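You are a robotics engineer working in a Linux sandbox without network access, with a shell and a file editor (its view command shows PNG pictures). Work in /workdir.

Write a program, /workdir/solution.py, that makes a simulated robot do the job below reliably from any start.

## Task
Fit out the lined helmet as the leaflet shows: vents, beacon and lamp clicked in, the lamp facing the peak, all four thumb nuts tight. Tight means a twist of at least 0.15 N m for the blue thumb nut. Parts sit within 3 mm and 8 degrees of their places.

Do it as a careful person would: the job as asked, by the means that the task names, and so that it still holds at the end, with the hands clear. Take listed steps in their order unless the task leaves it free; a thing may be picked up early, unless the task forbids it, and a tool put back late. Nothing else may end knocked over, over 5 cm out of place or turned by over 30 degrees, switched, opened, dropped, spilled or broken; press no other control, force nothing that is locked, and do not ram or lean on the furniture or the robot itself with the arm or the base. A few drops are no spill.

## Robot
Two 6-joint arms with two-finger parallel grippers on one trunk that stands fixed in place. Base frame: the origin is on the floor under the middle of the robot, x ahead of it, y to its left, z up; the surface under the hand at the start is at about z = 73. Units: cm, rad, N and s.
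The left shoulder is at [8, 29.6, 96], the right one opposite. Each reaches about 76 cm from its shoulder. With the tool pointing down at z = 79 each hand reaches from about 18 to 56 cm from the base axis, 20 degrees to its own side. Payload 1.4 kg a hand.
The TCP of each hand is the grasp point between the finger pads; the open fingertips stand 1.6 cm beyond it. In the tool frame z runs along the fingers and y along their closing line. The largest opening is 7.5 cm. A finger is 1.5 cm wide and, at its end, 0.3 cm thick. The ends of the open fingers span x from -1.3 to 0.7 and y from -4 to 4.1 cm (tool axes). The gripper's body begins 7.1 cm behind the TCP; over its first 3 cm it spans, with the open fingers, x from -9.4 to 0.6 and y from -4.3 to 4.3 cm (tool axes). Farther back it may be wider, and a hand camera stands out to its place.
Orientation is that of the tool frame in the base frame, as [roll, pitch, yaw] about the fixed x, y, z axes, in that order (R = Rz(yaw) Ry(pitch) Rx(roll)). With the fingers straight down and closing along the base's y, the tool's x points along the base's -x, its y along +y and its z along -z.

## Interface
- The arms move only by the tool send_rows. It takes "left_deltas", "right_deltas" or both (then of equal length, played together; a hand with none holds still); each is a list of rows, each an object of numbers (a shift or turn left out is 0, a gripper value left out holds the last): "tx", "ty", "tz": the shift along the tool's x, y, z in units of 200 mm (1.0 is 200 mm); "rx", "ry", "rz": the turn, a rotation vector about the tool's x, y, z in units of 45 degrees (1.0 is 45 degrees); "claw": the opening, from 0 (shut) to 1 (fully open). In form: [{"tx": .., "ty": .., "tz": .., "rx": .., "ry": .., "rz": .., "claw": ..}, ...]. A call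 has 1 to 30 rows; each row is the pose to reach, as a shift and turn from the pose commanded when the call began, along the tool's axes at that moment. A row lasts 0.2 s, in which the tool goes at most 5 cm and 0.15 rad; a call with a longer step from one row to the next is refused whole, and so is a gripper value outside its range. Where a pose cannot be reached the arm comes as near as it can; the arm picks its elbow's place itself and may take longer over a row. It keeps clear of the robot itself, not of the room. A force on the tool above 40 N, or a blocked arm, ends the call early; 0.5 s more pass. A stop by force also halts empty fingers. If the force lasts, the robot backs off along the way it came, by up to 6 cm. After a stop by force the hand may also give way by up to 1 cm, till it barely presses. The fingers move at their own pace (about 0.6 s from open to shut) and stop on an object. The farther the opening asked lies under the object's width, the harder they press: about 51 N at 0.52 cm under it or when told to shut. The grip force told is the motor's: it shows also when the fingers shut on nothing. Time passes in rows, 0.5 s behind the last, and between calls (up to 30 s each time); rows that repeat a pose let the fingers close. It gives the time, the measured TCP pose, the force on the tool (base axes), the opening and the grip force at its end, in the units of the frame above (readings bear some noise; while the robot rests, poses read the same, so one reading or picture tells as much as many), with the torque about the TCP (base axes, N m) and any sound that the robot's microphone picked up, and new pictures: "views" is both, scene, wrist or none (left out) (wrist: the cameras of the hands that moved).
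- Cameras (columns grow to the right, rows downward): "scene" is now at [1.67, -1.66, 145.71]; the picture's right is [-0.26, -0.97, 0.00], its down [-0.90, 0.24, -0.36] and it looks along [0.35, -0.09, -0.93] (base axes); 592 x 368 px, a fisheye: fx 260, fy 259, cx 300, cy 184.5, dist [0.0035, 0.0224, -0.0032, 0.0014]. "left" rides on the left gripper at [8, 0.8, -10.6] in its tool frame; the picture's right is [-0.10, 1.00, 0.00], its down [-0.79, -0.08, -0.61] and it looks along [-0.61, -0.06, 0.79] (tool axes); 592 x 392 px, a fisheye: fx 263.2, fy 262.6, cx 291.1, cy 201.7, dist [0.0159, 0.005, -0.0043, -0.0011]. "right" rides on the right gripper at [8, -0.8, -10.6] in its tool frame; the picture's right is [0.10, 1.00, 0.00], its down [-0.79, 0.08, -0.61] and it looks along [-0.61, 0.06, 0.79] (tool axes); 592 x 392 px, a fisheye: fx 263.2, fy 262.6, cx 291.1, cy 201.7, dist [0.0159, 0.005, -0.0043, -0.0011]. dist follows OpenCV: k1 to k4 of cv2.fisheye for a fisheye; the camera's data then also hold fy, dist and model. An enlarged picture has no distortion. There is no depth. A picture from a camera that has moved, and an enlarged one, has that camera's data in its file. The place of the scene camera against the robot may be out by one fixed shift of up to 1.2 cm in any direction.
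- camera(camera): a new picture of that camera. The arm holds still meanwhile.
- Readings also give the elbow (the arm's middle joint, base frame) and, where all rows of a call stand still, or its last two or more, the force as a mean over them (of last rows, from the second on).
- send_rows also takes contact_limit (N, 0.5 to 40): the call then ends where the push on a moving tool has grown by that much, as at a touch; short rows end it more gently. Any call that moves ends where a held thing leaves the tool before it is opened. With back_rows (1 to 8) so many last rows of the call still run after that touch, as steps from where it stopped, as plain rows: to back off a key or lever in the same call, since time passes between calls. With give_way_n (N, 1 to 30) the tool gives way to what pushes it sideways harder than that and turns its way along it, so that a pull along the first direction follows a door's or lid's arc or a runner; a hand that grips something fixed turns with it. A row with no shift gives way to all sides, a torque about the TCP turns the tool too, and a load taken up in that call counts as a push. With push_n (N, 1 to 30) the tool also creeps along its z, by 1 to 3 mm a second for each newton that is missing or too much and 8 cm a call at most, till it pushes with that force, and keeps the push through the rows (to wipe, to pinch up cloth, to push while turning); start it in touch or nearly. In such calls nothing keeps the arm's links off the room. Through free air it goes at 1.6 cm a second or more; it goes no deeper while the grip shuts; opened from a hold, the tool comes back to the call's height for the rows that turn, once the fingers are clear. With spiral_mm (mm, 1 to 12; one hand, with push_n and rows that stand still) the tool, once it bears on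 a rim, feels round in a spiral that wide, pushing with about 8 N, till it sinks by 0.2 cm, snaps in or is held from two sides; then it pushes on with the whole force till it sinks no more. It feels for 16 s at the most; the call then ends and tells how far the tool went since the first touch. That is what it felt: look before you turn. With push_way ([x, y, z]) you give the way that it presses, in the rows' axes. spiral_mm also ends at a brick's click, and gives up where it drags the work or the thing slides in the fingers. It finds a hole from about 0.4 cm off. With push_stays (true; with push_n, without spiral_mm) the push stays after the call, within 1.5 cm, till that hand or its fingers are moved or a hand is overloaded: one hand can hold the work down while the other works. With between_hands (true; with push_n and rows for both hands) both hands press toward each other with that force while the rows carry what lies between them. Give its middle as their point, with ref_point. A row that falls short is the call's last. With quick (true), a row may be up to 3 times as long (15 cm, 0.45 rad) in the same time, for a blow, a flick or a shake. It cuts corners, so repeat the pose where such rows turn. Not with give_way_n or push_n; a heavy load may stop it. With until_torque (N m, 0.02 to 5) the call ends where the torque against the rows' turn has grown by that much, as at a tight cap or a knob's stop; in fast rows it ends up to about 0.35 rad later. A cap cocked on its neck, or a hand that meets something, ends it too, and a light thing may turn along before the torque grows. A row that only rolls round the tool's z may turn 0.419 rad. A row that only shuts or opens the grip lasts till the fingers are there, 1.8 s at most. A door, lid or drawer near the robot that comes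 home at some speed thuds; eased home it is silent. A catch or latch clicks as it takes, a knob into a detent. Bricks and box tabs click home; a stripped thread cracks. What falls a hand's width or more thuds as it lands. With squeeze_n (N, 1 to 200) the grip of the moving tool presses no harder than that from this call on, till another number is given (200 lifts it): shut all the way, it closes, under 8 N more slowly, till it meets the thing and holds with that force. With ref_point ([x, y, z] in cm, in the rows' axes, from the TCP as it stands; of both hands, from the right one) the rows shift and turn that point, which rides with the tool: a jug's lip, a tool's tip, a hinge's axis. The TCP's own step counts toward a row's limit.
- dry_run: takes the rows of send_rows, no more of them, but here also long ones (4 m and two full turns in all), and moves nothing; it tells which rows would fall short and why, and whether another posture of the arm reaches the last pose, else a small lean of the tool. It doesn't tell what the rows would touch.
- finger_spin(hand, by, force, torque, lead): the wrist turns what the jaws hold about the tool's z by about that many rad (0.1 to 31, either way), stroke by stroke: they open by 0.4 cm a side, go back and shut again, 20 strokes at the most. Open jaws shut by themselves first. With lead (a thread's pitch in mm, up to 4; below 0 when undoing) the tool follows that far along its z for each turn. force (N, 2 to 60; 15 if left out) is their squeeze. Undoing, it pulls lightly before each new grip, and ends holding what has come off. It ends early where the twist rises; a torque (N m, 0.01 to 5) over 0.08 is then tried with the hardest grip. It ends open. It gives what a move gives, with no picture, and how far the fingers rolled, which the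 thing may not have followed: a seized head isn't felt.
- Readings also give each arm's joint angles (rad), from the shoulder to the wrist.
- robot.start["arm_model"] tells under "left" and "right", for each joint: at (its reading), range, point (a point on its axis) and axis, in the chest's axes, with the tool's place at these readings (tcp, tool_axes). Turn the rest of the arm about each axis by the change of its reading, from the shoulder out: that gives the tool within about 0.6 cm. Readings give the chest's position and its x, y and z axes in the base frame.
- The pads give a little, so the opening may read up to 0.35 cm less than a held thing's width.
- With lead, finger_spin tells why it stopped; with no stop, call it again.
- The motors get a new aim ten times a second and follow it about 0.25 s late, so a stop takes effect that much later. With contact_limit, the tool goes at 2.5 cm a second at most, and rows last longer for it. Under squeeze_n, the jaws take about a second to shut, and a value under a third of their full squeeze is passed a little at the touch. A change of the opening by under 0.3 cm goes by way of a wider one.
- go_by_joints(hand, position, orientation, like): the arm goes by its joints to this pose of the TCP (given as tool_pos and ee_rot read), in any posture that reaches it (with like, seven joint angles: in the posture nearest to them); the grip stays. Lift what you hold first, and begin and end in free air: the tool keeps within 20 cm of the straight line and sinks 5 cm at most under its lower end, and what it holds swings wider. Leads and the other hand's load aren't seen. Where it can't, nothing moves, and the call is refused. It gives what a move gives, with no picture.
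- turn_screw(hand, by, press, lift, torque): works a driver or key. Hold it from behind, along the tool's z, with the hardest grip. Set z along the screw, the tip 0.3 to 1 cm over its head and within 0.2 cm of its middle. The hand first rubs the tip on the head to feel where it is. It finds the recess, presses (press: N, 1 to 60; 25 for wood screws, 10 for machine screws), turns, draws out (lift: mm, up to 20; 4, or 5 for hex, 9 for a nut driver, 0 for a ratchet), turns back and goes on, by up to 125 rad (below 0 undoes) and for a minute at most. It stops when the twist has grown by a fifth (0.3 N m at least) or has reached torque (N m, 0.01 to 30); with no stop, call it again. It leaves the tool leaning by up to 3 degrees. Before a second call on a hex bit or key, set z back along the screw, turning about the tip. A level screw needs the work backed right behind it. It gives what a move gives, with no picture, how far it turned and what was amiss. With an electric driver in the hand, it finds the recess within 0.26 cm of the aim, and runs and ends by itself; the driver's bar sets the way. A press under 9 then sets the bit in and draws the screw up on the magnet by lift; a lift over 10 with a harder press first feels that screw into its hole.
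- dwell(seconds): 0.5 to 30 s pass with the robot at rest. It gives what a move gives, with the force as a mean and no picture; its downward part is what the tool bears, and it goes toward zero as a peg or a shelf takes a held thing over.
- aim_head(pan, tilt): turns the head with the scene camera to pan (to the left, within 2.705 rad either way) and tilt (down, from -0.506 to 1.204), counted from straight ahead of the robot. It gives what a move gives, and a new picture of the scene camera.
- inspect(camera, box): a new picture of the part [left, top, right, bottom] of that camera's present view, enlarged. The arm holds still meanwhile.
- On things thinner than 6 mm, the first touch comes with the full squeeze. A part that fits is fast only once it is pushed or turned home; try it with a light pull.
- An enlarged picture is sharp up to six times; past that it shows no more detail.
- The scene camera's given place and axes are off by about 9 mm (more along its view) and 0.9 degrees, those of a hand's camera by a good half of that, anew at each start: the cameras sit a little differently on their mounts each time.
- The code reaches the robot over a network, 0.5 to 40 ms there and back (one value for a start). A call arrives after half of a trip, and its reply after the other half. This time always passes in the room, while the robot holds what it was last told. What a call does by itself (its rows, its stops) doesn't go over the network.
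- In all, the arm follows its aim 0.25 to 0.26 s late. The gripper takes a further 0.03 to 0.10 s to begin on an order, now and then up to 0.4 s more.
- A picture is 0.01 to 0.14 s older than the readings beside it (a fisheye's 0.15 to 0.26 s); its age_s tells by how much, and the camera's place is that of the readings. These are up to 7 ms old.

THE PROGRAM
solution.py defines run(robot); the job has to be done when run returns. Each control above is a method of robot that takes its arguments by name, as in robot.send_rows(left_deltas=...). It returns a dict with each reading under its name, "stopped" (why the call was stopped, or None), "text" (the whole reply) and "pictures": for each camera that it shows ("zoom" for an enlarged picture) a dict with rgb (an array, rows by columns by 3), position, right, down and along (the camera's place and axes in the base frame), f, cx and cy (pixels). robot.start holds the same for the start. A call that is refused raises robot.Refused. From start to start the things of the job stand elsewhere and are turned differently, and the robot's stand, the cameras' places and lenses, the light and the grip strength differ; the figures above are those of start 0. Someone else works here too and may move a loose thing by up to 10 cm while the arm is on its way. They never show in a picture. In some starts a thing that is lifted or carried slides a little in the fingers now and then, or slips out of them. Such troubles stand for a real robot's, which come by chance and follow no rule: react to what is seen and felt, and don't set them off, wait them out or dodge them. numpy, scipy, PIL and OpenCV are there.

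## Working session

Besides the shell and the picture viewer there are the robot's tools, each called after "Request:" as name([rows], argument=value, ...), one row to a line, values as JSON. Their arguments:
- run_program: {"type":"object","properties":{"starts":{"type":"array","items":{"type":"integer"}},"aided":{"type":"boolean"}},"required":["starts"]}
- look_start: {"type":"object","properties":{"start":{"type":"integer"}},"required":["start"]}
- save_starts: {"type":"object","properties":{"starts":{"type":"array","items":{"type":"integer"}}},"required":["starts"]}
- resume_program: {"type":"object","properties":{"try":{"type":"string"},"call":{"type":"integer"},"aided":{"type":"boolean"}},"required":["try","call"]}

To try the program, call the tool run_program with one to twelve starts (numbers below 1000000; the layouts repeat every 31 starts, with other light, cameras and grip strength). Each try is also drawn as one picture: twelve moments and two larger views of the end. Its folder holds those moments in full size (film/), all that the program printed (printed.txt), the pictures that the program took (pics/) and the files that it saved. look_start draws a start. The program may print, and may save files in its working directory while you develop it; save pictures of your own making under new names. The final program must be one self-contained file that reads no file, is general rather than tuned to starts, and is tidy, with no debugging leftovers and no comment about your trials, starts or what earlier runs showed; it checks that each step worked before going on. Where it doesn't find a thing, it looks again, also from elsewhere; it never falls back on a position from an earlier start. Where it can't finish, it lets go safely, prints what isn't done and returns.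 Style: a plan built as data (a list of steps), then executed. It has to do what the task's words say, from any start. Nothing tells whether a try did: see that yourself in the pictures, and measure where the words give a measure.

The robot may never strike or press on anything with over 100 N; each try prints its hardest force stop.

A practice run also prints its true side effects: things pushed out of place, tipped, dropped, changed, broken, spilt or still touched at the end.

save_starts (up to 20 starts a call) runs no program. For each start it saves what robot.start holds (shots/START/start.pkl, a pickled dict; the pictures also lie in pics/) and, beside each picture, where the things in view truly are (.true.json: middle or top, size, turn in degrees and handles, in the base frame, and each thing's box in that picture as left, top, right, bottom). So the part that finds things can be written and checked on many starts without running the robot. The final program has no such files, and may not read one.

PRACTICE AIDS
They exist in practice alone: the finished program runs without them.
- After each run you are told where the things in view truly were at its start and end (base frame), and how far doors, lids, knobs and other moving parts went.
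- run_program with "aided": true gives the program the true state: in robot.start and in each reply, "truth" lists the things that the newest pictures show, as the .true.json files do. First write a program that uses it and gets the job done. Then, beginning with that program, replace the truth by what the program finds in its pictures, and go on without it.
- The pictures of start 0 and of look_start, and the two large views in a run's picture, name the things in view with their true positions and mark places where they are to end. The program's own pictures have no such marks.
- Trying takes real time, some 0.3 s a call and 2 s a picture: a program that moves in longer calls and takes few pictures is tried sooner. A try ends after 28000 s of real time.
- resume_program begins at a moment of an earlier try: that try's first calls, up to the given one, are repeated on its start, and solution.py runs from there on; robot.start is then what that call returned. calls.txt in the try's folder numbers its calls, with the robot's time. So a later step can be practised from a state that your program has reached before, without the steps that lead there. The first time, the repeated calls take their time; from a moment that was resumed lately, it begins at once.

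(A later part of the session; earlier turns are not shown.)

```bash
cd /workdir && ls && wc -l src/*.py dev/*.py tools/*.py
```

```text
dev
old
pics
runs
shots
solution.py
src
start0
tmp
tools
    96 src/a_geometry.py
    85 src/b_shapes.py
    93 src/base0.py
   156 src/c_things.py
   203 src/d_vision.py
   252 src/e_arm.py
   272 src/f_bench.py
   139 src/g_plan.py
   132 src/h_skills.py
    67 dev/dbg.py
    19 dev/t1.py
    26 dev/t2.py
    36 tools/ba.py
    30 tools/ba2.py
    31 tools/ba3.py
    17 tools/board.py
    30 tools/body.py
    15 tools/body2.py
     6 tools/build.py
    18 tools/cam.py
    11 tools/chroma.py
    23 tools/data.py
    72 tools/dims.py
     9 tools/ed.py
    13 tools/feas.py
    21 tools/fing.py
    34 tools/kin1.py
    11 tools/lay.py
    19 tools/mont.py
     5 tools/off.py
    12 tools/plot.py
    16 tools/slice.py
    15 tools/stiff.py
    24 tools/stud.py
  2008 total
```

```bash
cd /workdir && cat src/a_*.py src/b_*.py src/c_*.py
```

```text
"""Fits out the lined helmet: vents, beacon, rail, peak, four thumb nuts and lamp.

Lengths are in cm. Places are given in the bench frame: its origin is on the table under the
middle of the helmet, z is up and the peak points along -y. Poses are 4 x 4 matrices.
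"""
import copy
from dataclasses import dataclass
from functools import cache
from itertools import product

import cv2
import numpy as np
from numpy.linalg import inv, norm
from scipy.optimize import least_squares
from scipy.spatial import ConvexHull
from scipy.spatial.transform import Rotation

# ---------------------------------------------------------------------------- geometry

X, Y, Z = np.eye(3)
DEG = np.pi / 180


class Trouble(Exception):
    """A move or a look did not work out; the step may be tried anew."""


def rot(vector):
    """Rotation matrices of rotation vectors."""
    vector = np.asarray(vector, float)
    return Rotation.from_rotvec(vector.reshape(-1, 3)).as_matrix().reshape(vector.shape + (3,))


def about(axis, degrees):
    """Rotation matrices about one axis."""
    return rot(np.multiply.outer(np.radians(degrees), axis))


def rotvec(matrix):
    return Rotation.from_matrix(matrix).as_rotvec()


def pose(place=(0, 0, 0), turn=np.eye(3)):
    place = np.asarray(place, float)
    result = np.zeros(np.broadcast_shapes(place.shape[:-1], turn.shape[:-2]) + (4, 4))
    result[..., :3, :3], result[..., :3, 3], result[..., 3, 3] = turn, place, 1
    return result


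def carry(frame, points):
    """Points of a frame, as seen from outside it."""
    points = np.asarray(points, float)
    if points.ndim == 1:
        return frame[..., :3, :3] @ points + frame[..., :3, 3]
    return points @ np.swapaxes(frame[..., :3, :3], -1, -2) + frame[..., None, :3, 3]


def shifted(frame, shift):
    return pose(frame[..., :3, 3] + shift, frame[..., :3, :3])


def nudged(frame, step):
    """A pose shifted, and turned about its own origin, by six numbers."""
    return pose(frame[..., :3, 3] + step[..., :3], rot(step[..., 3:]) @ frame[..., :3, :3])


def step_between(start, end):
    """The six numbers that nudge one pose into another."""
    return np.r_[end[:3, 3] - start[:3, 3], rotvec(end[:3, :3] @ start[:3, :3].T)]


def unit(vector):
    return vector / (norm(vector, axis=-1, keepdims=True) + 1e-12)


def angle(a, b):
    return np.arccos(np.clip((unit(a) * unit(b)).sum(-1), -1, 1))


def tipped(start, end):
    """The least turn that takes one direction to another."""
    return rot(unit(np.cross(start, end)) * angle(start, end))


def ramp(value, low, high):
    return np.clip((value - low) / (high - low), 0, 1)


def ball(middle, radius):
    return middle + radius * unit(np.array(list(product((-1, 0, 1), repeat=3))))


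def circle(count):
    return about(Z, np.arange(count) * 360 / count) @ X


# ---------------------------------------------------------------------------- shapes

class Solid:
    """A convex piece of a thing. One without a colour only hides what lies behind it."""

    def __init__(self, colour, points):
        hull = ConvexHull(points)
        self.colour, self.points = colour, hull.points[hull.vertices]
        self.faces = np.unique(hull.equations.round(5), axis=0)
        self.bounds = self.points.min(0), self.points.max(0)
        self.is_mark = hull.volume < 0.02 * hull.area

    def moved(self, frame):
        other = copy.copy(self)
        other.points, other.faces = carry(frame, self.points), self.faces @ inv(frame)
        other.bounds = other.points.min(0), other.points.max(0)
        return other


def moved(shape, frame):
    return [solid.moved(frame) for solid in shape]


def lathe(colour, *profile, at=(0, 0, 0)):
    """A round solid through pairs of radius and height."""
    return Solid(colour, np.concatenate([circle(36) * r + Z * z + at for r, z in profile]))


def box(*spans, colour=None):
    return Solid(colour, np.array(list(product(*spans)), float))


def slab(colour, half_x, half_y, low, high, corner, at=(0, 0, 0)):
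    """A box with rounded upright edges."""
    rim = about(Z, np.arange(7.5, 360, 15)) @ X
    rim = rim * corner + np.sign(rim) * (half_x - corner, half_y - corner, 0) + at
    return Solid(colour, np.r_[rim + Z * low, rim + Z * high])


def cushion(colour, half, corner, at):
    """A box with all edges rounded."""
    ball = unit(np.array([way for way in product((-1, -1e-3, 1e-3, 1), repeat=3) if norm(way) > 0.5]))
    return Solid(colour, ball * corner + np.sign(ball) * (np.array(half) - corner) + at)


def discs(at, *rings, way=1):
    """Flat round marks on a face, as pairs of colour and radius from the outside in."""
    return [lathe(colour, (r, 0), (r, way * 0.003 * (k + 1)), at=at) for k, (colour, r) in enumerate(rings)]


def first_hits(shape, eye, rays):
    """For each unit ray the number of the first solid that it meets (-1 for none), and how far off."""
    first, depth = np.full(len(rays), -1), np.full(len(rays), np.inf)
    for number, solid in enumerate(shape):
        sights = unit(solid.points - eye)
        middle = sights.mean(0)
        near = np.flatnonzero(rays @ middle >= (sights @ middle).min())
        if not len(near):
            continue
        slope = rays[near] @ solid.faces[:, :3].T + 1e-12
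        reach = -(solid.faces[:, :3] @ eye + solid.faces[:, 3]) / slope
        enter, leave = np.where(slope < 0, reach, 0).max(1), np.where(slope > 0, reach, np.inf).min(1)
        hit = (enter < leave) & (enter < depth[near])
        first[near[hit]], depth[near[hit]] = number, enter[hit]
    return first, depth


def clearances(shape, points, radii, enough=4.0):
    """How far balls stay from a shape, up to what is enough."""
    flat, sizes = points.reshape(-1, 3), np.broadcast_to(radii, points.shape[:-1]).ravel()
    least = np.full(len(flat), enough)
    lows, highs = (np.ascontiguousarray(flat.T) + sign * (sizes + enough) for sign in (-1, 1))
    lowest, highest = lows.min(1, initial=np.inf), highs.max(1, initial=-np.inf)
    for solid in shape:
        low, high = solid.bounds
        if solid.is_mark or (high < lowest).any() or (low > highest).any():
            continue
        near = np.flatnonzero(((lows < high[:, None]) & (highs > low[:, None])).all(0))
        for first in range(0, len(near), 4000):
            some = near[first:first + 4000]
            away = (solid.faces[:, :3] @ flat[some].T + solid.faces[:, 3:]).max(0)
            least[some] = np.minimum(least[some], away - sizes[some])
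    return least.reshape(points.shape[:-1])


# ---------------------------------------------------------------------------- the kit and the bench

@dataclass
class Grip:
    """Two opposite sides by which a part can be held.

    The fingertips stay within the band, a span of heights in the part.
    """
    centre: tuple
    closing: np.ndarray
    width: float
    band: tuple = (-9, 9)
    fits: bool = True


class Kind:
    """A sort of part. Its own origin lies in the face that comes to rest on the helmet.

    Spins are the turns about z that leave it the same, rests the ways in which it lies on a
    table, the first of them upright, and leans other ways in which it may be propped up.
    """

    def __init__(self, name, colour, shape, grips, spins, rests, leans=()):
        self.name, self.colour, self.shape, self.grips = name, colour, shape, grips
        self.spins, self.rests, self.is_round = about(Z, spins), np.array(rests), len(spins) > 2
        self.points = np.concatenate([solid.points for solid in shape])
        self.middle = (self.points.min(0) + self.points.max(0)) / 2
        self.radius = norm(self.points - self.middle, axis=1).max()
        faces = shape[0].faces
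        self.partings = np.array([faces[(solid.points @ faces[:, :3].T + faces[:, 3]).min(0).argmax()]
                                  for solid in shape])
        self.turns = [turn for rest in [*rests, *leans] for turn in self.headings(rest)]

    def headings(self, rest, step=15):
        """A way of lying, turned every way on the table."""
        if self.is_round and abs(rest[2, 2]) > 0.999:
            return rest[None]
        return about(Z, range(0, 360, step)) @ rest

    def like(self, turn, other):
        """Of all turns that look the same as one, the nearest to another."""
        if self.is_round:
            return tipped(other[:, 2], turn[:, 2]) @ other
        return max(turn @ self.spins, key=lambda spun: np.trace(spun.T @ other))

    def difference(self, turn, other):
        return norm(rotvec(self.like(turn, other) @ other.T))

    def topple(self, turn):
        """The least turn that brings the part to rest on a flat surface."""
        ups = self.rests[:, 2]
        if self.is_round:
            ups = np.c_[np.outer(norm(ups[:, :2], axis=1), unit(turn[2, :2])), ups[:, 2]]
        return tipped(turn @ ups[(ups @ turn[2]).argmax()], Z)

    def lying(self, turn, under):
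        """The pose of the part on a surface, with its middle over a point of that surface."""
        return pose(under - np.r_[(turn @ self.middle)[:2], (self.points @ turn[2]).min()], turn)


@dataclass(eq=False)
class Thing:
    kind: Kind
    frame: np.ndarray
    picture: object = None

    @property
    def middle(self):
        return carry(self.frame, self.kind.middle)

    @property
    def shape(self):
        return moved(self.kind.shape, self.frame)


def peak_shape():
    def plate(points):
        return Solid("white", np.r_[points, points - 0.01 * Z])

    shape = []
    for y in (3.8, -3.8):
        shape += [lathe(None, (1.1, 0), (1.1, 1.2), at=(0, y, 0)), *discs((0, y, 1.2), ("white", 1.1), ("dark", 0.28))]
    s = np.linspace(-1, 1, 11)
    front = np.c_[8.5 - 2.05 * s ** 2 - 1.85 * s ** 4, 5.9 * s, np.full(11, 0.29)]
    shape.append(plate(np.r_[front, [(1.1, 4.8, 1.2), (1.1, -4.8, 1.2)]]))
    wing = np.array([(-0.08, 7.23, 0.35), (0.75, 6, 0.85), (4.6, 5.9, 0.29), (3.4, 4.9, 0.7), (1.1, 4.8, 1.2)])
    shape += [plate(points * (1, side, 1)) for side in (1, -1) for points in (wing[:4], wing[1:])]
    return shape + [cushion("white", (2.25, 0.66, 1.1), 0.15, (3.6, 0, 1.85))]


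ROUND = range(0, 360, 15)
VENT = Kind(
    "vent", "orange",
    [lathe("orange", (1.3, 0), (1.3, 0.95), (1.14, 1.1)), lathe("orange", (0.8, 0), (0.8, -0.68), (0.66, -0.8)),
     *discs((0, 0, 1.1), ("dark", 0.98), ("orange", 0.75), ("dark", 0.53), ("orange", 0.3))],
    [Grip((0, 0, 0.5), Y, 2.6, band=(0.2, 0.8)), Grip((0, 0, 0.15), Z, 1.9, fits=False)],
    ROUND, about(Y, [0, 54, 90, 180]), about(Y, [22, 120, 152]))
BEACON = Kind(
    "beacon", "red",
    [lathe("dark", (1.4, 0), (1.4, 1.11)), lathe("dark", (0.6, 0), (0.6, -0.68), (0.48, -0.8)),
     lathe("red", (1.3, 1.11), (1.24, 1.9), (0.96, 2.35), (0.72, 2.52), (0, 2.61))],
    [Grip((0, 0, 0.6), Y, 2.8, band=(0.2, 1.3))],
    ROUND, about(Y, [0, 42, 90]), about(Y, [20, 68, 104, 130, 158, 180]))
NUT = Kind(
    "thumb nut", "blue",
    [lathe("blue", (1.1, 0.4), (1.1, 1.4), (1.02, 1.49)), lathe("blue", (0.74, 0), (0.74, 0.4)),
     *discs((0, 0, 1.49), ("dark", 0.29)), *discs((0, 0, 0), ("dark", 0.36), way=-1)],
    [Grip((0, 0, 0.9), Y, 2.2, band=(0.35, 1.2)), Grip((0, 0, 0.75), Z, 1.5, fits=False)],
    ROUND, about(Y, [0, 90, 48, 180]), about(Y, [22, 120, 152]))
LAMP = Kind(
    "lamp", "yellow",
    [cushion("yellow", (1.58, 1.7, 1.5), 0.37, (-0.15, 0, 1.5)),
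     box((-0.98, 0.98), (-0.58, 0.58), (-0.79, 0), colour="dark"),
     *moved([lathe("dark", (1.29, 1.43), (1.29, 2.13)), *discs((0, 0, 2.13), ("white", 1.08))],
            pose((0, 0, 1.56), about(Y, 90)))],
    [Grip((0, 0, 1.4), Y, 3.4), Grip((0.2, 0, 1.55), X, 3.85), Grip((0, 0, 1.1), Z, 3.8, fits=False)],
    [0], [*about(Y, [0, 90, 180, -90]), *about(X, [90, -90])], [*about(Y, [45, -50]), *about(X, [40, -40])])
RAIL = Kind(
    "rail", "white",
    [slab(None, 5.6, 1.6, 0, 0.88, 0.6), slab("white", 5.58, 1.59, 0.88, 0.89, 0.6),
     box((-1.02, 1.02), (-0.7, 0.7), (0.89, 0.893), colour="dark")],
    [Grip((x, 0, 0.45), Y, 3.2, band=(0.22, 0.68)) for x in (0, 2, -2)],
    [0, 180], [np.eye(3)], about(Y, [12]))
PEAK = Kind(
    "peak", "white", peak_shape(),
    [Grip((3.2, 0, 2), Y, 1.3, band=(1.45, 9))],
    [0], [np.eye(3)])

SOCKET_HEIGHT = 14.2
CROWN = np.array([0, 0, SOCKET_HEIGHT])
SOCKETS = [(x, y, 1.0) for x in (5.2, -5.2) for y in (-2.8, 3.2)] + [(0, 9.4, 0.8)]
STUDS = [(0, 4.2, 14.7, 16.6), (0, -4.2, 14.7, 16.6), (3.8, -9, 12.9, 15.1), (-3.8, -9, 12.9, 15.1)]


def helmet_shape():
    dome = [circle(24) * (10.7, 13.4, 0) * np.cos(up) + Z * (1.2 + 13 * np.sin(up)) for up in np.linspace(0, 1.5, 8)]
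    shape = [Solid(None, np.concatenate(dome)), lathe(None, (1.7, 8), (1.7, SOCKET_HEIGHT), at=(0, 9.4, 0))]
    shape += [slab(None, 1.7, 4.7, 9, SOCKET_HEIGHT, 1.69, at=(x, 0.2, 0)) for x in (5.2, -5.2)]
    for x, y, ring in SOCKETS:
        shape += discs((x, y, SOCKET_HEIGHT), ("white", ring + 0.085), ("dark", ring - 0.085))
    for x, y, foot, tip in STUDS:
        shape += [lathe(None, (1.1, 7), (1.1, foot), at=(x, y, 0)), lathe(None, (0.27, foot), (0.27, tip), at=(x, y, 0))]
    return shape


HELMET = helmet_shape()
BOARD_X, BOARD_Y, BOARD_TOP = (-17.5, 12.5), (-40, 36), 1.2
TABLE_X, TABLE_Y = (-22.5, 57.5), (-62, 58)
SURFACES = [box(TABLE_X, (TABLE_Y[0] - 40, TABLE_Y[1]), (-10, 0)), box(BOARD_X, BOARD_Y, (-5, BOARD_TOP)),
            box((-1.9, 9.2), (22.2, 33.2), (-5, 2.8)), box((-10.3, -5.3), (22.2, 33.2), (-5, 2.8))]
PEGS = [lathe(None, (0.9, 0), (0.9, 3.2), at=(x, y, 0)) for x in (8.9, -8.9) for y in (9.3, -9.3)]
WALLS = [box((-90, 90), (TABLE_Y[1], 90), (-10, 150)), box((TABLE_X[1], 90), (-150, 90), (-10, 150))]
LEAFLET_FACE = np.array([(-9.65, 21, 0), (-9.65, -21, 0), (0, -21, 26.5), (0, 21, 26.5)])
LEAFLET = Solid(None, np.r_[LEAFLET_FACE, LEAFLET_FACE * (-1, 1, 1)])
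```

```bash
cd /workdir && cat src/d_*.py src/e_*.py
```

```text
# ---------------------------------------------------------------------------- pictures

def tone(rgb, colour):
    """How much pixels are of a colour: 0 to 1 for the hues, an open scale for white and dark."""
    red, green, blue = np.moveaxis(np.log(rgb + np.float32(10)), -1, 0)
    a, b = red - green, green - blue
    return {
        "orange": lambda: ramp(a, 0.3, 0.45) * ramp(b - 0.3 * a, 0, 0.1),
        "red": lambda: ramp(a, 0.2, 0.5) * ramp(0.4 * a - b, -0.1, 0.1),
        "yellow": lambda: ramp(b - 0.7 * a, 0.35, 0.55) * ramp(a, 0.45, 0.35),
        "blue": lambda: ramp(-a - b, 0.2, 0.5),
        "green": lambda: ramp(-a, 0, 0.1) * ramp(b, -0.1, 0) * ramp(green, 3.9, 4.2),
        "white": lambda: (np.minimum(red, blue) - 2 * np.abs(b)) / 0.5,
        "dark": lambda: np.maximum(np.maximum(red, green), blue) / -0.6,
    }[colour]()


class Picture:
    """A camera's picture with its lens and its pose."""

    def __init__(self, data, frame):
        self.rgb, self.frame = np.ascontiguousarray(data["rgb"], np.uint8), frame
        self.size = np.array(self.rgb.shape[1::-1])
        self.focal = np.array([data["f"], data.get("fy", data["f"])])
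        self.centre = np.array([data["cx"], data["cy"]]) - 0.5
        self.fisheye = data.get("dist")

    @property
    def eye(self):
        return self.frame[:3, 3]

    def project(self, points):
        local = (points - self.eye) @ self.frame[:3, :3]
        if self.fisheye is None:
            return local[..., :2] / np.maximum(local[..., 2:], 0.1) * self.focal + self.centre
        off = np.arctan2(norm(local[..., :2], axis=-1, keepdims=True), local[..., 2:])
        return unit(local[..., :2]) * off * np.polyval([*self.fisheye[::-1], 1], off ** 2) * self.focal + self.centre

    def rays(self, pixels):
        """The ways in which pixels of an enlarged picture look."""
        flat = (pixels - self.centre) / self.focal
        return unit(flat @ self.frame[:3, :2].T + self.frame[:3, 2])

    def shows(self, pixels, border=0):
        return ((pixels >= border) & (pixels <= self.size - 1 - border)).all(-1)

    def scale(self, point):
        """Pixels to a centimetre at a point."""
        return self.focal[0] / max((point - self.eye) @ self.frame[:3, 2], 1)

    def sample(self, pixels, blur):
        image = cv2.GaussianBlur(self.rgb.astype(np.float32), (0, 0), blur)
        return cv2.remap(image, pixels.astype(np.float32), None, cv2.INTER_LINEAR, borderMode=cv2.BORDER_REPLICATE)


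def outline(shape, picture, blockers):
    """Points on the edges between colours that a picture should show of a shape.

    Gives the points, their outward normals in the picture and the colours within and without.
    """
    points, normals, owners = [np.zeros((0, 3))], [np.zeros((0, 2))], []
    for number, solid in enumerate(shape):
        pixels = picture.project(solid.points)
        if solid.colour is None or not picture.shows(pixels).any():
            continue
        ring = cv2.convexHull(pixels.astype(np.float32), returnPoints=False)[:, 0]
        ring = np.r_[ring, ring[0]]
        sides = np.diff(pixels[ring], axis=0)
        walked = np.r_[0, np.cumsum(norm(sides, axis=1))]
        count = int(np.clip(2.5 * np.sqrt(walked[-1]), 8, 80))
        side, share = np.divmod(np.interp((np.arange(count) + 0.5) / count * walked[-1], walked, range(len(ring))), 1)
        side, share = side.astype(int), share[:, None]
        points.append(solid.points[ring[side]] * (1 - share) + solid.points[ring[side + 1]] * share)
        normals.append(unit(sides[side, ::-1] * (1, -1)))
        owners += [number] * count
    points, normals, solids = np.concatenate(points), np.concatenate(normals), [*shape, *blockers]
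    pixels = picture.project(points)
    first, depth = first_hits(solids, picture.eye, picture.rays(np.r_[pixels - 0.3 * normals, pixels + normals]))
    (inner, outer), beside = first.reshape(2, -1), depth[len(points):]
    colours = np.array([solid.colour or "" for solid in solids] + [""])
    keep = (inner == owners) & (colours[inner] != colours[outer]) & picture.shows(pixels, 3)
    keep &= beside > norm(points - picture.eye, axis=1) - 0.5
    return points[keep], normals[keep], colours[inner[keep]], colours[outer[keep]]


def find_edges(picture, pixels, normals, inner, outer, reach, stride):
    """How far along each normal the picture changes from the inner colour to the outer, and how clearly."""
    count = int(reach / stride) + 5
    steps = np.arange(-count, count + 1) * stride
    strips = picture.sample(pixels[:, None] + normals[:, None] * steps[:, None], blur=0.3 + 0.8 * stride)
    fall = np.zeros((len(pixels), len(steps) - 8))
    for colours, sign in ((inner, 1), (outer, -1)):
        for colour in set(colours) - {""}:
            rows = colours == colour
            shade = tone(strips[rows], colour)
            fall[rows] = np.maximum(fall[rows], sign * (shade[:, :-8] - shade[:, 8:]))
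    steps = steps[4:-4]
    contrast = norm(strips[:, 6:-2] - strips[:, 2:-6], axis=2)
    clarity = np.sqrt(contrast) * np.minimum(fall, 0.5)
    best = (clarity * np.exp(-0.7 * (steps / reach) ** 2))[:, 1:-1].argmax(1) + 1
    rows = np.arange(len(best))
    before, top, after = (contrast[rows, best + k] for k in (-1, 0, 1))
    fraction = np.clip((after - before) / np.maximum(2 * top - before - after, 1e-3) / 2, -1, 1)
    return steps[best] + fraction * stride, ramp(clarity[rows, best], 0.3, 1.6)


@dataclass
class Fit:
    """A pose found in pictures, the share of its edges that they bear out, and how many were looked for."""
    frame: np.ndarray
    support: float
    edges: int


def fit_edges(shape, guess, pictures, spread, axes=np.eye(3), blockers=(), reaches=(0.3, 0.2, 0.1, 0.05), start=None):
    """Pulls a shape onto its edges in pictures.

    The spread tells how far the pose may be from the guess, along and about the given axes.
    """
    prior = np.kron(np.eye(2), axes.T) / np.array(spread)[:, None]
    frame, borne = guess if start is None else start, np.zeros(0)
    for reach in reaches:
        slopes, gaps, weights, noises = [], [], [], []
        for picture in pictures:
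            points, normals, inner, outer = outline(moved(shape, frame), picture, blockers)
            if len(points) < 8:
                continue
            pixels, scale = picture.project(points), picture.scale(points.mean(0))
            gap, weight = find_edges(picture, pixels, normals, inner, outer, max(2.5, reach * scale),
                                     max(0.5, 0.012 * scale))
            trials = picture.project(carry(nudged(frame, 1e-4 * np.eye(6)) @ inv(frame), points))
            slopes.append(((trials - pixels) * normals).sum(2).T / 1e-4 / scale)
            gaps.append(gap / scale)
            weights.append(weight)
            noises.append(np.full(len(gap), np.hypot(0.012, 0.45 / scale)))
        if not gaps:
            return Fit(frame, 0, 0)
        slope, gap, weight, noise = map(np.concatenate, (slopes, gaps, weights, noises))
        step, pull = np.zeros(6), prior @ step_between(frame, guess)
        for width in (1, 0.5, 0.25, 0.25, 0.25):
            trust = weight / (1 + ((gap - slope @ step) / np.maximum(width * reach, 1.5 * noise)) ** 2) ** 2
            trust = slope.T * trust * min(1, 40 / len(gap)) / noise ** 2
            step = np.linalg.solve(trust @ slope + prior.T @ prior, trust @ gap + prior.T @ pull)
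        frame, borne = nudged(frame, step), weight * np.exp(-((gap - slope @ step) / (3 * noise)) ** 2)
    return Fit(frame, borne.mean(), len(borne))


class Patch:
    """The colours round a point of a picture, seen square on, for matching drawings of a part."""

    def __init__(self, picture, kind, point, search, blockers):
        self.kind, self.eye, self.point = kind, picture.eye, point
        along = unit(point - self.eye)
        right = unit(np.cross(picture.frame[:3, 1], along))
        self.axes, self.range = np.c_[right, np.cross(along, right), along], norm(point - self.eye)
        self.scale = 22 / kind.radius
        self.margin = int(search * self.scale) + 1
        grid = np.moveaxis(np.indices([57 + 2 * self.margin] * 2)[::-1], 0, -1) - 28 - self.margin
        places = point + grid / self.scale @ self.axes[:, :2].T
        rgb = picture.sample(picture.project(places), blur=max(0.5, 0.4 * picture.scale(point) / self.scale))
        depth = first_hits(blockers, self.eye, unit(places - self.eye).reshape(-1, 3))[1].reshape(grid.shape[:2])
        self.seen = (picture.shows(picture.project(places)) & (depth > self.range - 1.5)).astype(np.float32)
        main, dark = tone(rgb, kind.colour), tone(rgb, "dark")
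        if kind.colour == "white":
            main = ramp(main, np.median(main), np.percentile(main, 98) + 0.01)
        dark = ramp(dark - np.percentile(dark, 30), 0.4, 1.4) * (1 - main)
        self.image = np.dstack([main, 0.5 * dark]).astype(np.float32) * self.seen[..., None]
        self.energy = np.dstack([(self.image ** 2).sum(2), self.seen])

    def draw(self, turn):
        """The part in its main colour and dark. Solids on the far side of the first go under it."""
        shape, image = self.kind.shape, np.zeros((171, 171, 2), np.uint8)
        eye = np.r_[(self.eye - self.point) @ turn + self.kind.middle, 1]
        for number in np.argsort(np.arange(len(shape)) * np.sign(self.kind.partings @ eye)):
            local = (shape[number].points - self.kind.middle) @ (turn.T @ self.axes)
            pixels = local[:, :2] * (3 * self.scale * self.range / (self.range + local[:, 2:])) + 85.5
            ink = {self.kind.colour: (200, 0), "dark": (0, 100)}.get(shape[number].colour, (0, 0))
            cv2.fillConvexPoly(image, cv2.convexHull(pixels.astype(np.int32)), ink)
        return cv2.resize(image, (57, 57), interpolation=cv2.INTER_AREA).astype(np.float32) / 200

    def match(self, turn):
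        """How well the part, turned so, matches at best, and the ray on which its middle then lies."""
        drawing = self.draw(turn)
        scores = cv2.matchTemplate(self.image, drawing, cv2.TM_CCORR)
        halo = cv2.dilate(drawing.max(2), np.ones((9, 9), np.uint8)) > 0.2
        own = (drawing ** 2).sum(2)
        energy = cv2.matchTemplate(self.energy, np.dstack([halo, 0.95 * own]), cv2.TM_CCORR)
        _, score, _, where = cv2.minMaxLoc(2 * scores / (energy + 0.05 * own.sum()))
        return score, unit(self.point + self.axes[:, :2] @ (np.array(where) - self.margin) / self.scale - self.eye)

    def climb(self, turn, axes):
        """Turns the part about some axes while that makes the match better."""
        best = self.match(turn)
        for degrees, axis in product((6, 3), axes):
            for sign in (1, -1):
                trial = about(axis, sign * degrees) @ turn
                result = self.match(trial)
                if result[0] > best[0]:
                    turn, best = trial, result
                    break
        return turn, *best


# ---------------------------------------------------------------------------- the arms

UPPER_ARM, FOREARM, CRANK, WRIST_LINK = 26.4, 25.226, 0.2405, 7.4
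WRIST_TO_TOOL = np.array([4.4, 0, 16.64])
LIMITS = np.array([(-2.583, 3.019), (-1.536, 2.059), (CRANK + 0.05, 3.054), (-1.536, 1.536), (0.035, 3.107),
                   (-2.059, 2.059)])
PARKED = np.array([0, -0.55, 1.75, 1.3, np.pi / 2, 0])
FRICTION_LAG = np.array([3, 6, 5, 4, 4, 3]) * 1e-3
WIDE_OPEN = 7.5
MOUNTS = {"left": pose((7.95, 0.78, -10.64), rot((-0.4967, -0.5478, 1.6012))),
          "right": pose((7.95, -0.78, -10.64), rot((-0.5333, -0.4842, 1.4148)))}
TRUNK = [box((-20, 16.3), (-46, 46), (77.5, 85.8)), lathe(None, (6, 80), (9, 155)),
         *(lathe(None, (6.3, 80), (6.3, 100), at=(6, y, 0)) for y in (30, -30))]

# Sections of a finger: z, least x, greatest x, thickness.
FINGER = [(1.6, -0.45, 0.55, 0.33), (0.8, -1.15, 0.63, 0.5), (0, -1.85, 0.7, 0.7), (-1, -2.5, 0.7, 1),
          (-2.2, -3.3, 0.7, 1.6), (-3.4, -4.1, 0.65, 2.3), (-4.6, -4.8, 0.6, 2.9)]
FINGER_POINTS = np.array([(x, y, z) for z, low, high, thickness in FINGER
                          for x in np.linspace(low, high, 3) for y in (0, thickness)])
FINGER_SOLIDS = [Solid(None, FINGER_POINTS[part] * (1, side, 1) + (0.05, 0, 0.05))
                 for side in (1, -1) for part in (slice(24), slice(18, None))]
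# Balls round the rest of the hand: x, y, z, radius.
HAND_BALLS = np.array([(8.6, 0, -11.7, 2.1), (4.5, 0, -12.3, 1.4), (-4.2, 0, -12.8, 3.8),
                       *((x, side * y, z, r) for side in (1, -1) for x, y, z, r in
                         ((-2.3, 4.8, -6.3, 2), (-7.7, 4.8, -5.8, 2.1), (-1.8, 1.8, -8.6, 2.6), (-7, 2.1, -8.7, 2.9)))])


def fingers(tool, opening):
    return [solid.moved(tool @ pose(Y * np.sign(solid.points[:, 1].sum()) * opening / 2)) for solid in FINGER_SOLIDS]


def hand_balls(opening):
    """Middles, in the tool's axes, and radii of the balls that stand for the hand."""
    finger = FINGER_POINTS + np.multiply.outer(opening, Y / 2)[..., None, :]
    body = np.broadcast_to(HAND_BALLS[:, :3], finger.shape[:-2] + (len(HAND_BALLS), 3))
    return (np.concatenate([finger, finger * (1, -1, 1), body], -2),
            np.r_[np.zeros(2 * len(FINGER_POINTS)), HAND_BALLS[:, 3]])


def link_slopes(q):
    """The angles of upper arm, forearm and wrist link from the upright."""
    return q[..., 1], q[..., 1] + q[..., 2] - CRANK, q[..., 1:4].sum(-1)


class Arm:
    """One arm: where it truly is for given joint readings, and how it is moved."""

    def __init__(self, robot, name):
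        self.robot, self.name, self.side = robot, name, 1 if name == "right" else -1
        self.shoulder = np.array([6, -30 * self.side, 96])
        self.lens = robot.start["pictures"][name]
        self.stand, self.mount = np.eye(4), MOUNTS[name]
        self.offsets, self.sag = np.zeros(6), np.zeros(4)
        self.lags = np.array([-FRICTION_LAG, FRICTION_LAG])
        self.load = None
        self.note(robot.start)
        self.aim = self.joints

    def note(self, reply):
        self.joints = np.delete(np.array(reply[self.name + "_joint angles"], float), 2)
        self.opening = reply[self.name + "_width"]
        self.wrench = np.r_[reply[self.name + "_ft_force"], reply[self.name + "_torque"]]
        return reply

    # Kinematics. The ideal arm is the one that the robot's readings and rows speak of.

    def ideal(self, q):
        """The tool's pose in the base frame, and points along the arm."""
        swing, slopes = rot(self.side * q[..., :1] * Z), link_slopes(q)
        out = swing[..., 0]
        points = [self.shoulder + 2 * out]
        for length, slope in zip((UPPER_ARM, FOREARM, WRIST_LINK), slopes):
            points.append(points[-1] + length * (np.sin(slope)[..., None] * out + np.cos(slope)[..., None] * Z))
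        _, elbow, bend, wrist = points
        link = swing @ rot(slopes[2][..., None] * Y)
        turn = link @ rot(self.side * (q[..., 4:5] - np.pi / 2) * X) @ rot(self.side * q[..., 5:] * Z)
        along = [elbow + (bend - elbow) * share for share in (0, 0.25, 0.5, 0.75, 1)] + [wrist, wrist - 6.5 * link[..., 0]]
        return pose(wrist + turn @ WRIST_TO_TOOL, turn), np.stack(along, -2)

    def flex(self, q):
        """By how much the true joint angles differ from the readings."""
        upper, fore, link = map(np.sin, link_slopes(q))
        loads = np.stack([upper + 0.6 * fore + 0.3 * link, fore + 0.4 * link, link, np.cos(q[..., 4])], -1)
        return self.offsets + (loads * self.sag) @ np.eye(6)[1:5]

    def tool_at(self, q):
        return self.stand @ self.ideal(q + self.flex(q))[0]

    @property
    def tool(self):
        return self.tool_at(self.joints)

    def solve(self, tool):
        """The joint readings that bring the tool to a pose, and how far they keep from their limits."""
        tool = inv(self.stand) @ tool
        x, y, z = np.moveaxis(carry(tool, -WRIST_TO_TOOL) - self.shoulder, -1, 0)
        swing = np.arctan2(y, x)
        turn = rot(-swing[..., None] * Z) @ tool[..., :3, :3]
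        slope = np.arctan2(turn[..., 0, 2], turn[..., 2, 2]) % (2 * np.pi)
        out, up = np.hypot(x, y) - 2 - WRIST_LINK * np.sin(slope), z - WRIST_LINK * np.cos(slope)
        stretch = (out ** 2 + up ** 2 - UPPER_ARM ** 2 - FOREARM ** 2) / (2 * UPPER_ARM * FOREARM)
        bend = np.arccos(np.clip(stretch, -1, 1))
        lean = np.arctan2(out, up) - np.arctan2(FOREARM * np.sin(bend), UPPER_ARM + FOREARM * np.cos(bend))
        q = np.stack([self.side * swing, lean, bend + CRANK, slope - lean - bend - CRANK,
                      np.pi / 2 - self.side * np.arcsin(np.clip(turn[..., 1, 2], -1, 1)),
                      self.side * np.arctan2(turn[..., 1, 0], turn[..., 1, 1])], -1)
        q = q - self.flex(q - self.flex(q))
        slack = np.minimum(q - LIMITS[:, 0], LIMITS[:, 1] - q).min(-1)
        return q, np.minimum(slack, bend - 0.05)

    def room(self, q, opening, obstacles, enough=4.0, caution=1):
        """How far the fingers and their load keep from obstacles; for the rest it is divided by caution."""
        tool, links = self.ideal(q + self.flex(q))
        points, radii = hand_balls(opening)
        if self.load:
            held = carry(self.load.frame, self.load.kind.points[::7])
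            points, radii = np.r_[points, held], np.r_[radii, np.zeros(len(held))]
        points = carry(self.stand, np.concatenate([carry(tool, points), links], -2))
        radii = np.r_[radii, [4.8] * links.shape[-2]]
        return (clearances(obstacles, points, radii, enough * caution) / np.where(radii > 0, caution, 1)).min(-1)

    def body(self):
        """The forearm and the hand as they stand, as one obstacle."""
        tool, links = self.ideal(self.joints)
        points = carry(self.stand, np.r_[links, carry(tool, np.r_[HAND_BALLS[:, :3], [(0, 0, 0)]])])
        return Solid(None, np.concatenate([points + corner for corner in product((-3.5, 3.5), repeat=3)]))

    def strides(self, start, end):
        """The length of a move of the joints, in rows at a brisk pace."""
        tools = self.ideal(np.linspace(start, end, 7))[0]
        turns = rotvec(tools[1:, :3, :3] @ np.swapaxes(tools[:-1, :3, :3], 1, 2))
        return 6 * max(norm(np.diff(tools[:, :3, 3], axis=0), axis=1).max() / 3.5, norm(turns, axis=1).max() / 0.12,
                       np.abs(end - start).max() / 0.8)

    def route(self, goal, opening, obstacles):
        """Joint angles to pass on a free way to a goal. The way leaves more room away from its ends."""
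        ends = np.array([self.joints, goal])
        places, tight = self.tool_at(ends)[:, :3, 3], self.room(ends, opening, obstacles)

        def free_part(start, end):
            way = np.linspace(start, end, int(3 * self.strides(start, end)) + 3)
            gone = norm(self.tool_at(way)[:, None, :3, 3] - places, axis=2)
            wanted = np.minimum((np.minimum(0.7 * tight, tight - 0.1) + 0.12 * gone).min(1), 3)
            blocked = np.flatnonzero(self.room(way, opening, obstacles) < wanted)
            return way[blocked[0] * 2 // 3] if len(blocked) else end

        if free_part(self.joints, goal) is goal:
            return [goal]
        random, trees = np.random.default_rng(0), [[[end]] for end in ends]
        for count in range(250):
            between = ends[count % 2] + (ends[1 - count % 2] - ends[count % 2]) * random.uniform(0, 0.6)
            target = between + (PARKED - between) * random.uniform(0, 0.5) + random.normal(0, 0.1 + count / 600, 6)
            target = np.clip(target, LIMITS[:, 0] + 0.15, LIMITS[:, 1] - 0.15)
            for tree in trees:
                branch = min(tree, key=lambda way: norm(way[-1] - target))
                tree.append(branch + [free_part(branch[-1], target)])
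            if trees[0][-1][-1] is trees[1][-1][-1]:
                rest, way = trees[0][-1][1:] + trees[1][-1][-2::-1], [self.joints]
                while rest:
                    far = next(k for k in reversed(range(len(rest))) if not k or free_part(way[-1], rest[k]) is rest[k])
                    way, rest = way + [rest[far]], rest[far + 1:]
                return way[1:]
        raise Trouble(f"no free way for the {self.name} arm")

    # Moves.

    def send(self, path, opening=None, **options):
        """Plays joint angles as rows, and gives what the robot told."""
        told = ""
        for first in range(0, len(path), 30):
            part = np.array(path[first:first + 30])
            rows = []
            for step in inv(self.ideal(self.aim)[0]) @ self.ideal(part)[0]:
                numbers = np.r_[step[:3, 3] / 20, rotvec(step[:3, :3]) / (45 * DEG)].tolist()
                rows.append(dict(zip(("tx", "ty", "tz", "rx", "ry", "rz"), numbers)))
                if opening is not None:
                    rows[-1]["claw"] = float(np.clip(opening / WIDE_OPEN, 0, 1))
            reply = self.note(self.robot.send_rows(**{self.name + "_deltas": rows}, **options))
            told += reply["text"]
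            if reply["stopped"] or "out of reach" in reply["text"]:
                self.aim = self.joints
                raise Trouble(f"the {self.name} arm was stopped: {reply['stopped'] or 'out of reach'}")
            self.aim = part[-1]
        return told

    def anchor(self):
        """Makes the robot's commanded pose a known one. For free air only."""
        tool = self.ideal(self.joints)[0]
        self.aim = self.joints
        self.note(self.robot.go_by_joints(hand=self.name, position=tool[:3, 3].tolist(),
                                          orientation=Rotation.from_matrix(tool[:3, :3]).as_euler("xyz").tolist()))

    def travel(self, goal, obstacles, opening=None):
        """Goes to joint angles round the obstacles, with a soft start and a soft end."""
        way = np.array([self.aim, *self.route(goal, max(self.opening, opening or 0), obstacles)])
        marks = np.cumsum([0] + [self.strides(start, end) + 1e-6 for start, end in zip(way, way[1:])])
        count = int(marks[-1]) + 4
        pace = np.minimum(np.minimum(np.arange(1, count + 1) / 3, np.arange(count, 0, -1) / 4), 1)
        gone = np.cumsum(pace) / pace.sum() * marks[-1]
        self.send(np.stack([np.interp(gone, marks, angles) for angles in way.T], 1), opening)

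    def follow(self, tools, opening=None, **options):
        """Leads the tool through poses. Each joint is aimed ahead by what its friction holds it back."""
        path, slack = self.solve(np.array(tools))
        if slack.min() < 0.015:
            raise Trouble(f"out of the {self.name} arm's reach")
        aims, place, lag = [], self.joints, self.lags.mean(0)
        for q in path:
            moving = np.abs(q - place) > 0.0008
            lag = np.where(moving, np.where(q > place, self.lags[1], self.lags[0]), lag)
            place = np.where(moving, q, place)
            aims.append(q + lag)
        return self.send(aims + aims[-1:] * 2, opening, **options)

    def glide(self, goal, pace=0.6, opening=None, **options):
        """Goes straight to a pose of the tool."""
        step = step_between(self.tool, goal)
        count = int(max(norm(step[:3]), 10 * norm(step[3:])) / pace) + 1
        return self.follow(nudged(self.tool, np.outer(np.arange(1, count + 1) / count, step)), opening, **options)

    def inch(self, point, shift, joints):
        """Shifts a point of the hand a little with a few joints; friction holds the others just where they are."""
        steps = np.zeros(6)
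        steps[joints] = np.linalg.lstsq(self.levers(point)[joints, :len(shift)].T, shift, rcond=0.1)[0]
        moving = np.abs(steps) > 0.0015
        aim = np.where(moving, self.joints + steps + np.where(steps > 0, self.lags[1], self.lags[0]), self.aim)
        return self.send([*np.linspace(self.aim, aim, 3 + int(np.abs(steps).max() / 0.01))[1:], aim])

    def levers(self, point):
        """How fast each joint moves a point of the hand."""
        tools = self.tool_at(self.joints + 1e-4 * np.eye(6))
        return (carry(tools @ inv(self.tool), point) - point) / 1e-4

    def rest(self):
        return self.note(self.robot.dwell(seconds=0.5))["text"]

    def grip(self, opening, squeeze=200):
        return self.send([self.aim] * 2, opening, squeeze_n=squeeze)

    def look(self, points, least=50):
        """An enlarged picture from the hand's camera of the region that holds some points."""
        return zoom(self.robot, self.name, Picture(self.lens, self.tool @ self.mount), points, least)


def zoom(robot, camera, whole, points, least):
    pixels = np.clip(whole.project(np.array(points)), 0, whole.size)
    half = np.clip(np.ptp(pixels, axis=0).max() / 2 + 8, least, 150)
    middle = np.clip((pixels.min(0) + pixels.max(0)) / 2, half, whole.size - half)
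    reply = robot.inspect(camera=camera, box=[int(edge) for edge in (*middle - half, *middle + half)])
    return Picture(reply["pictures"]["zoom"], whole.frame)
```

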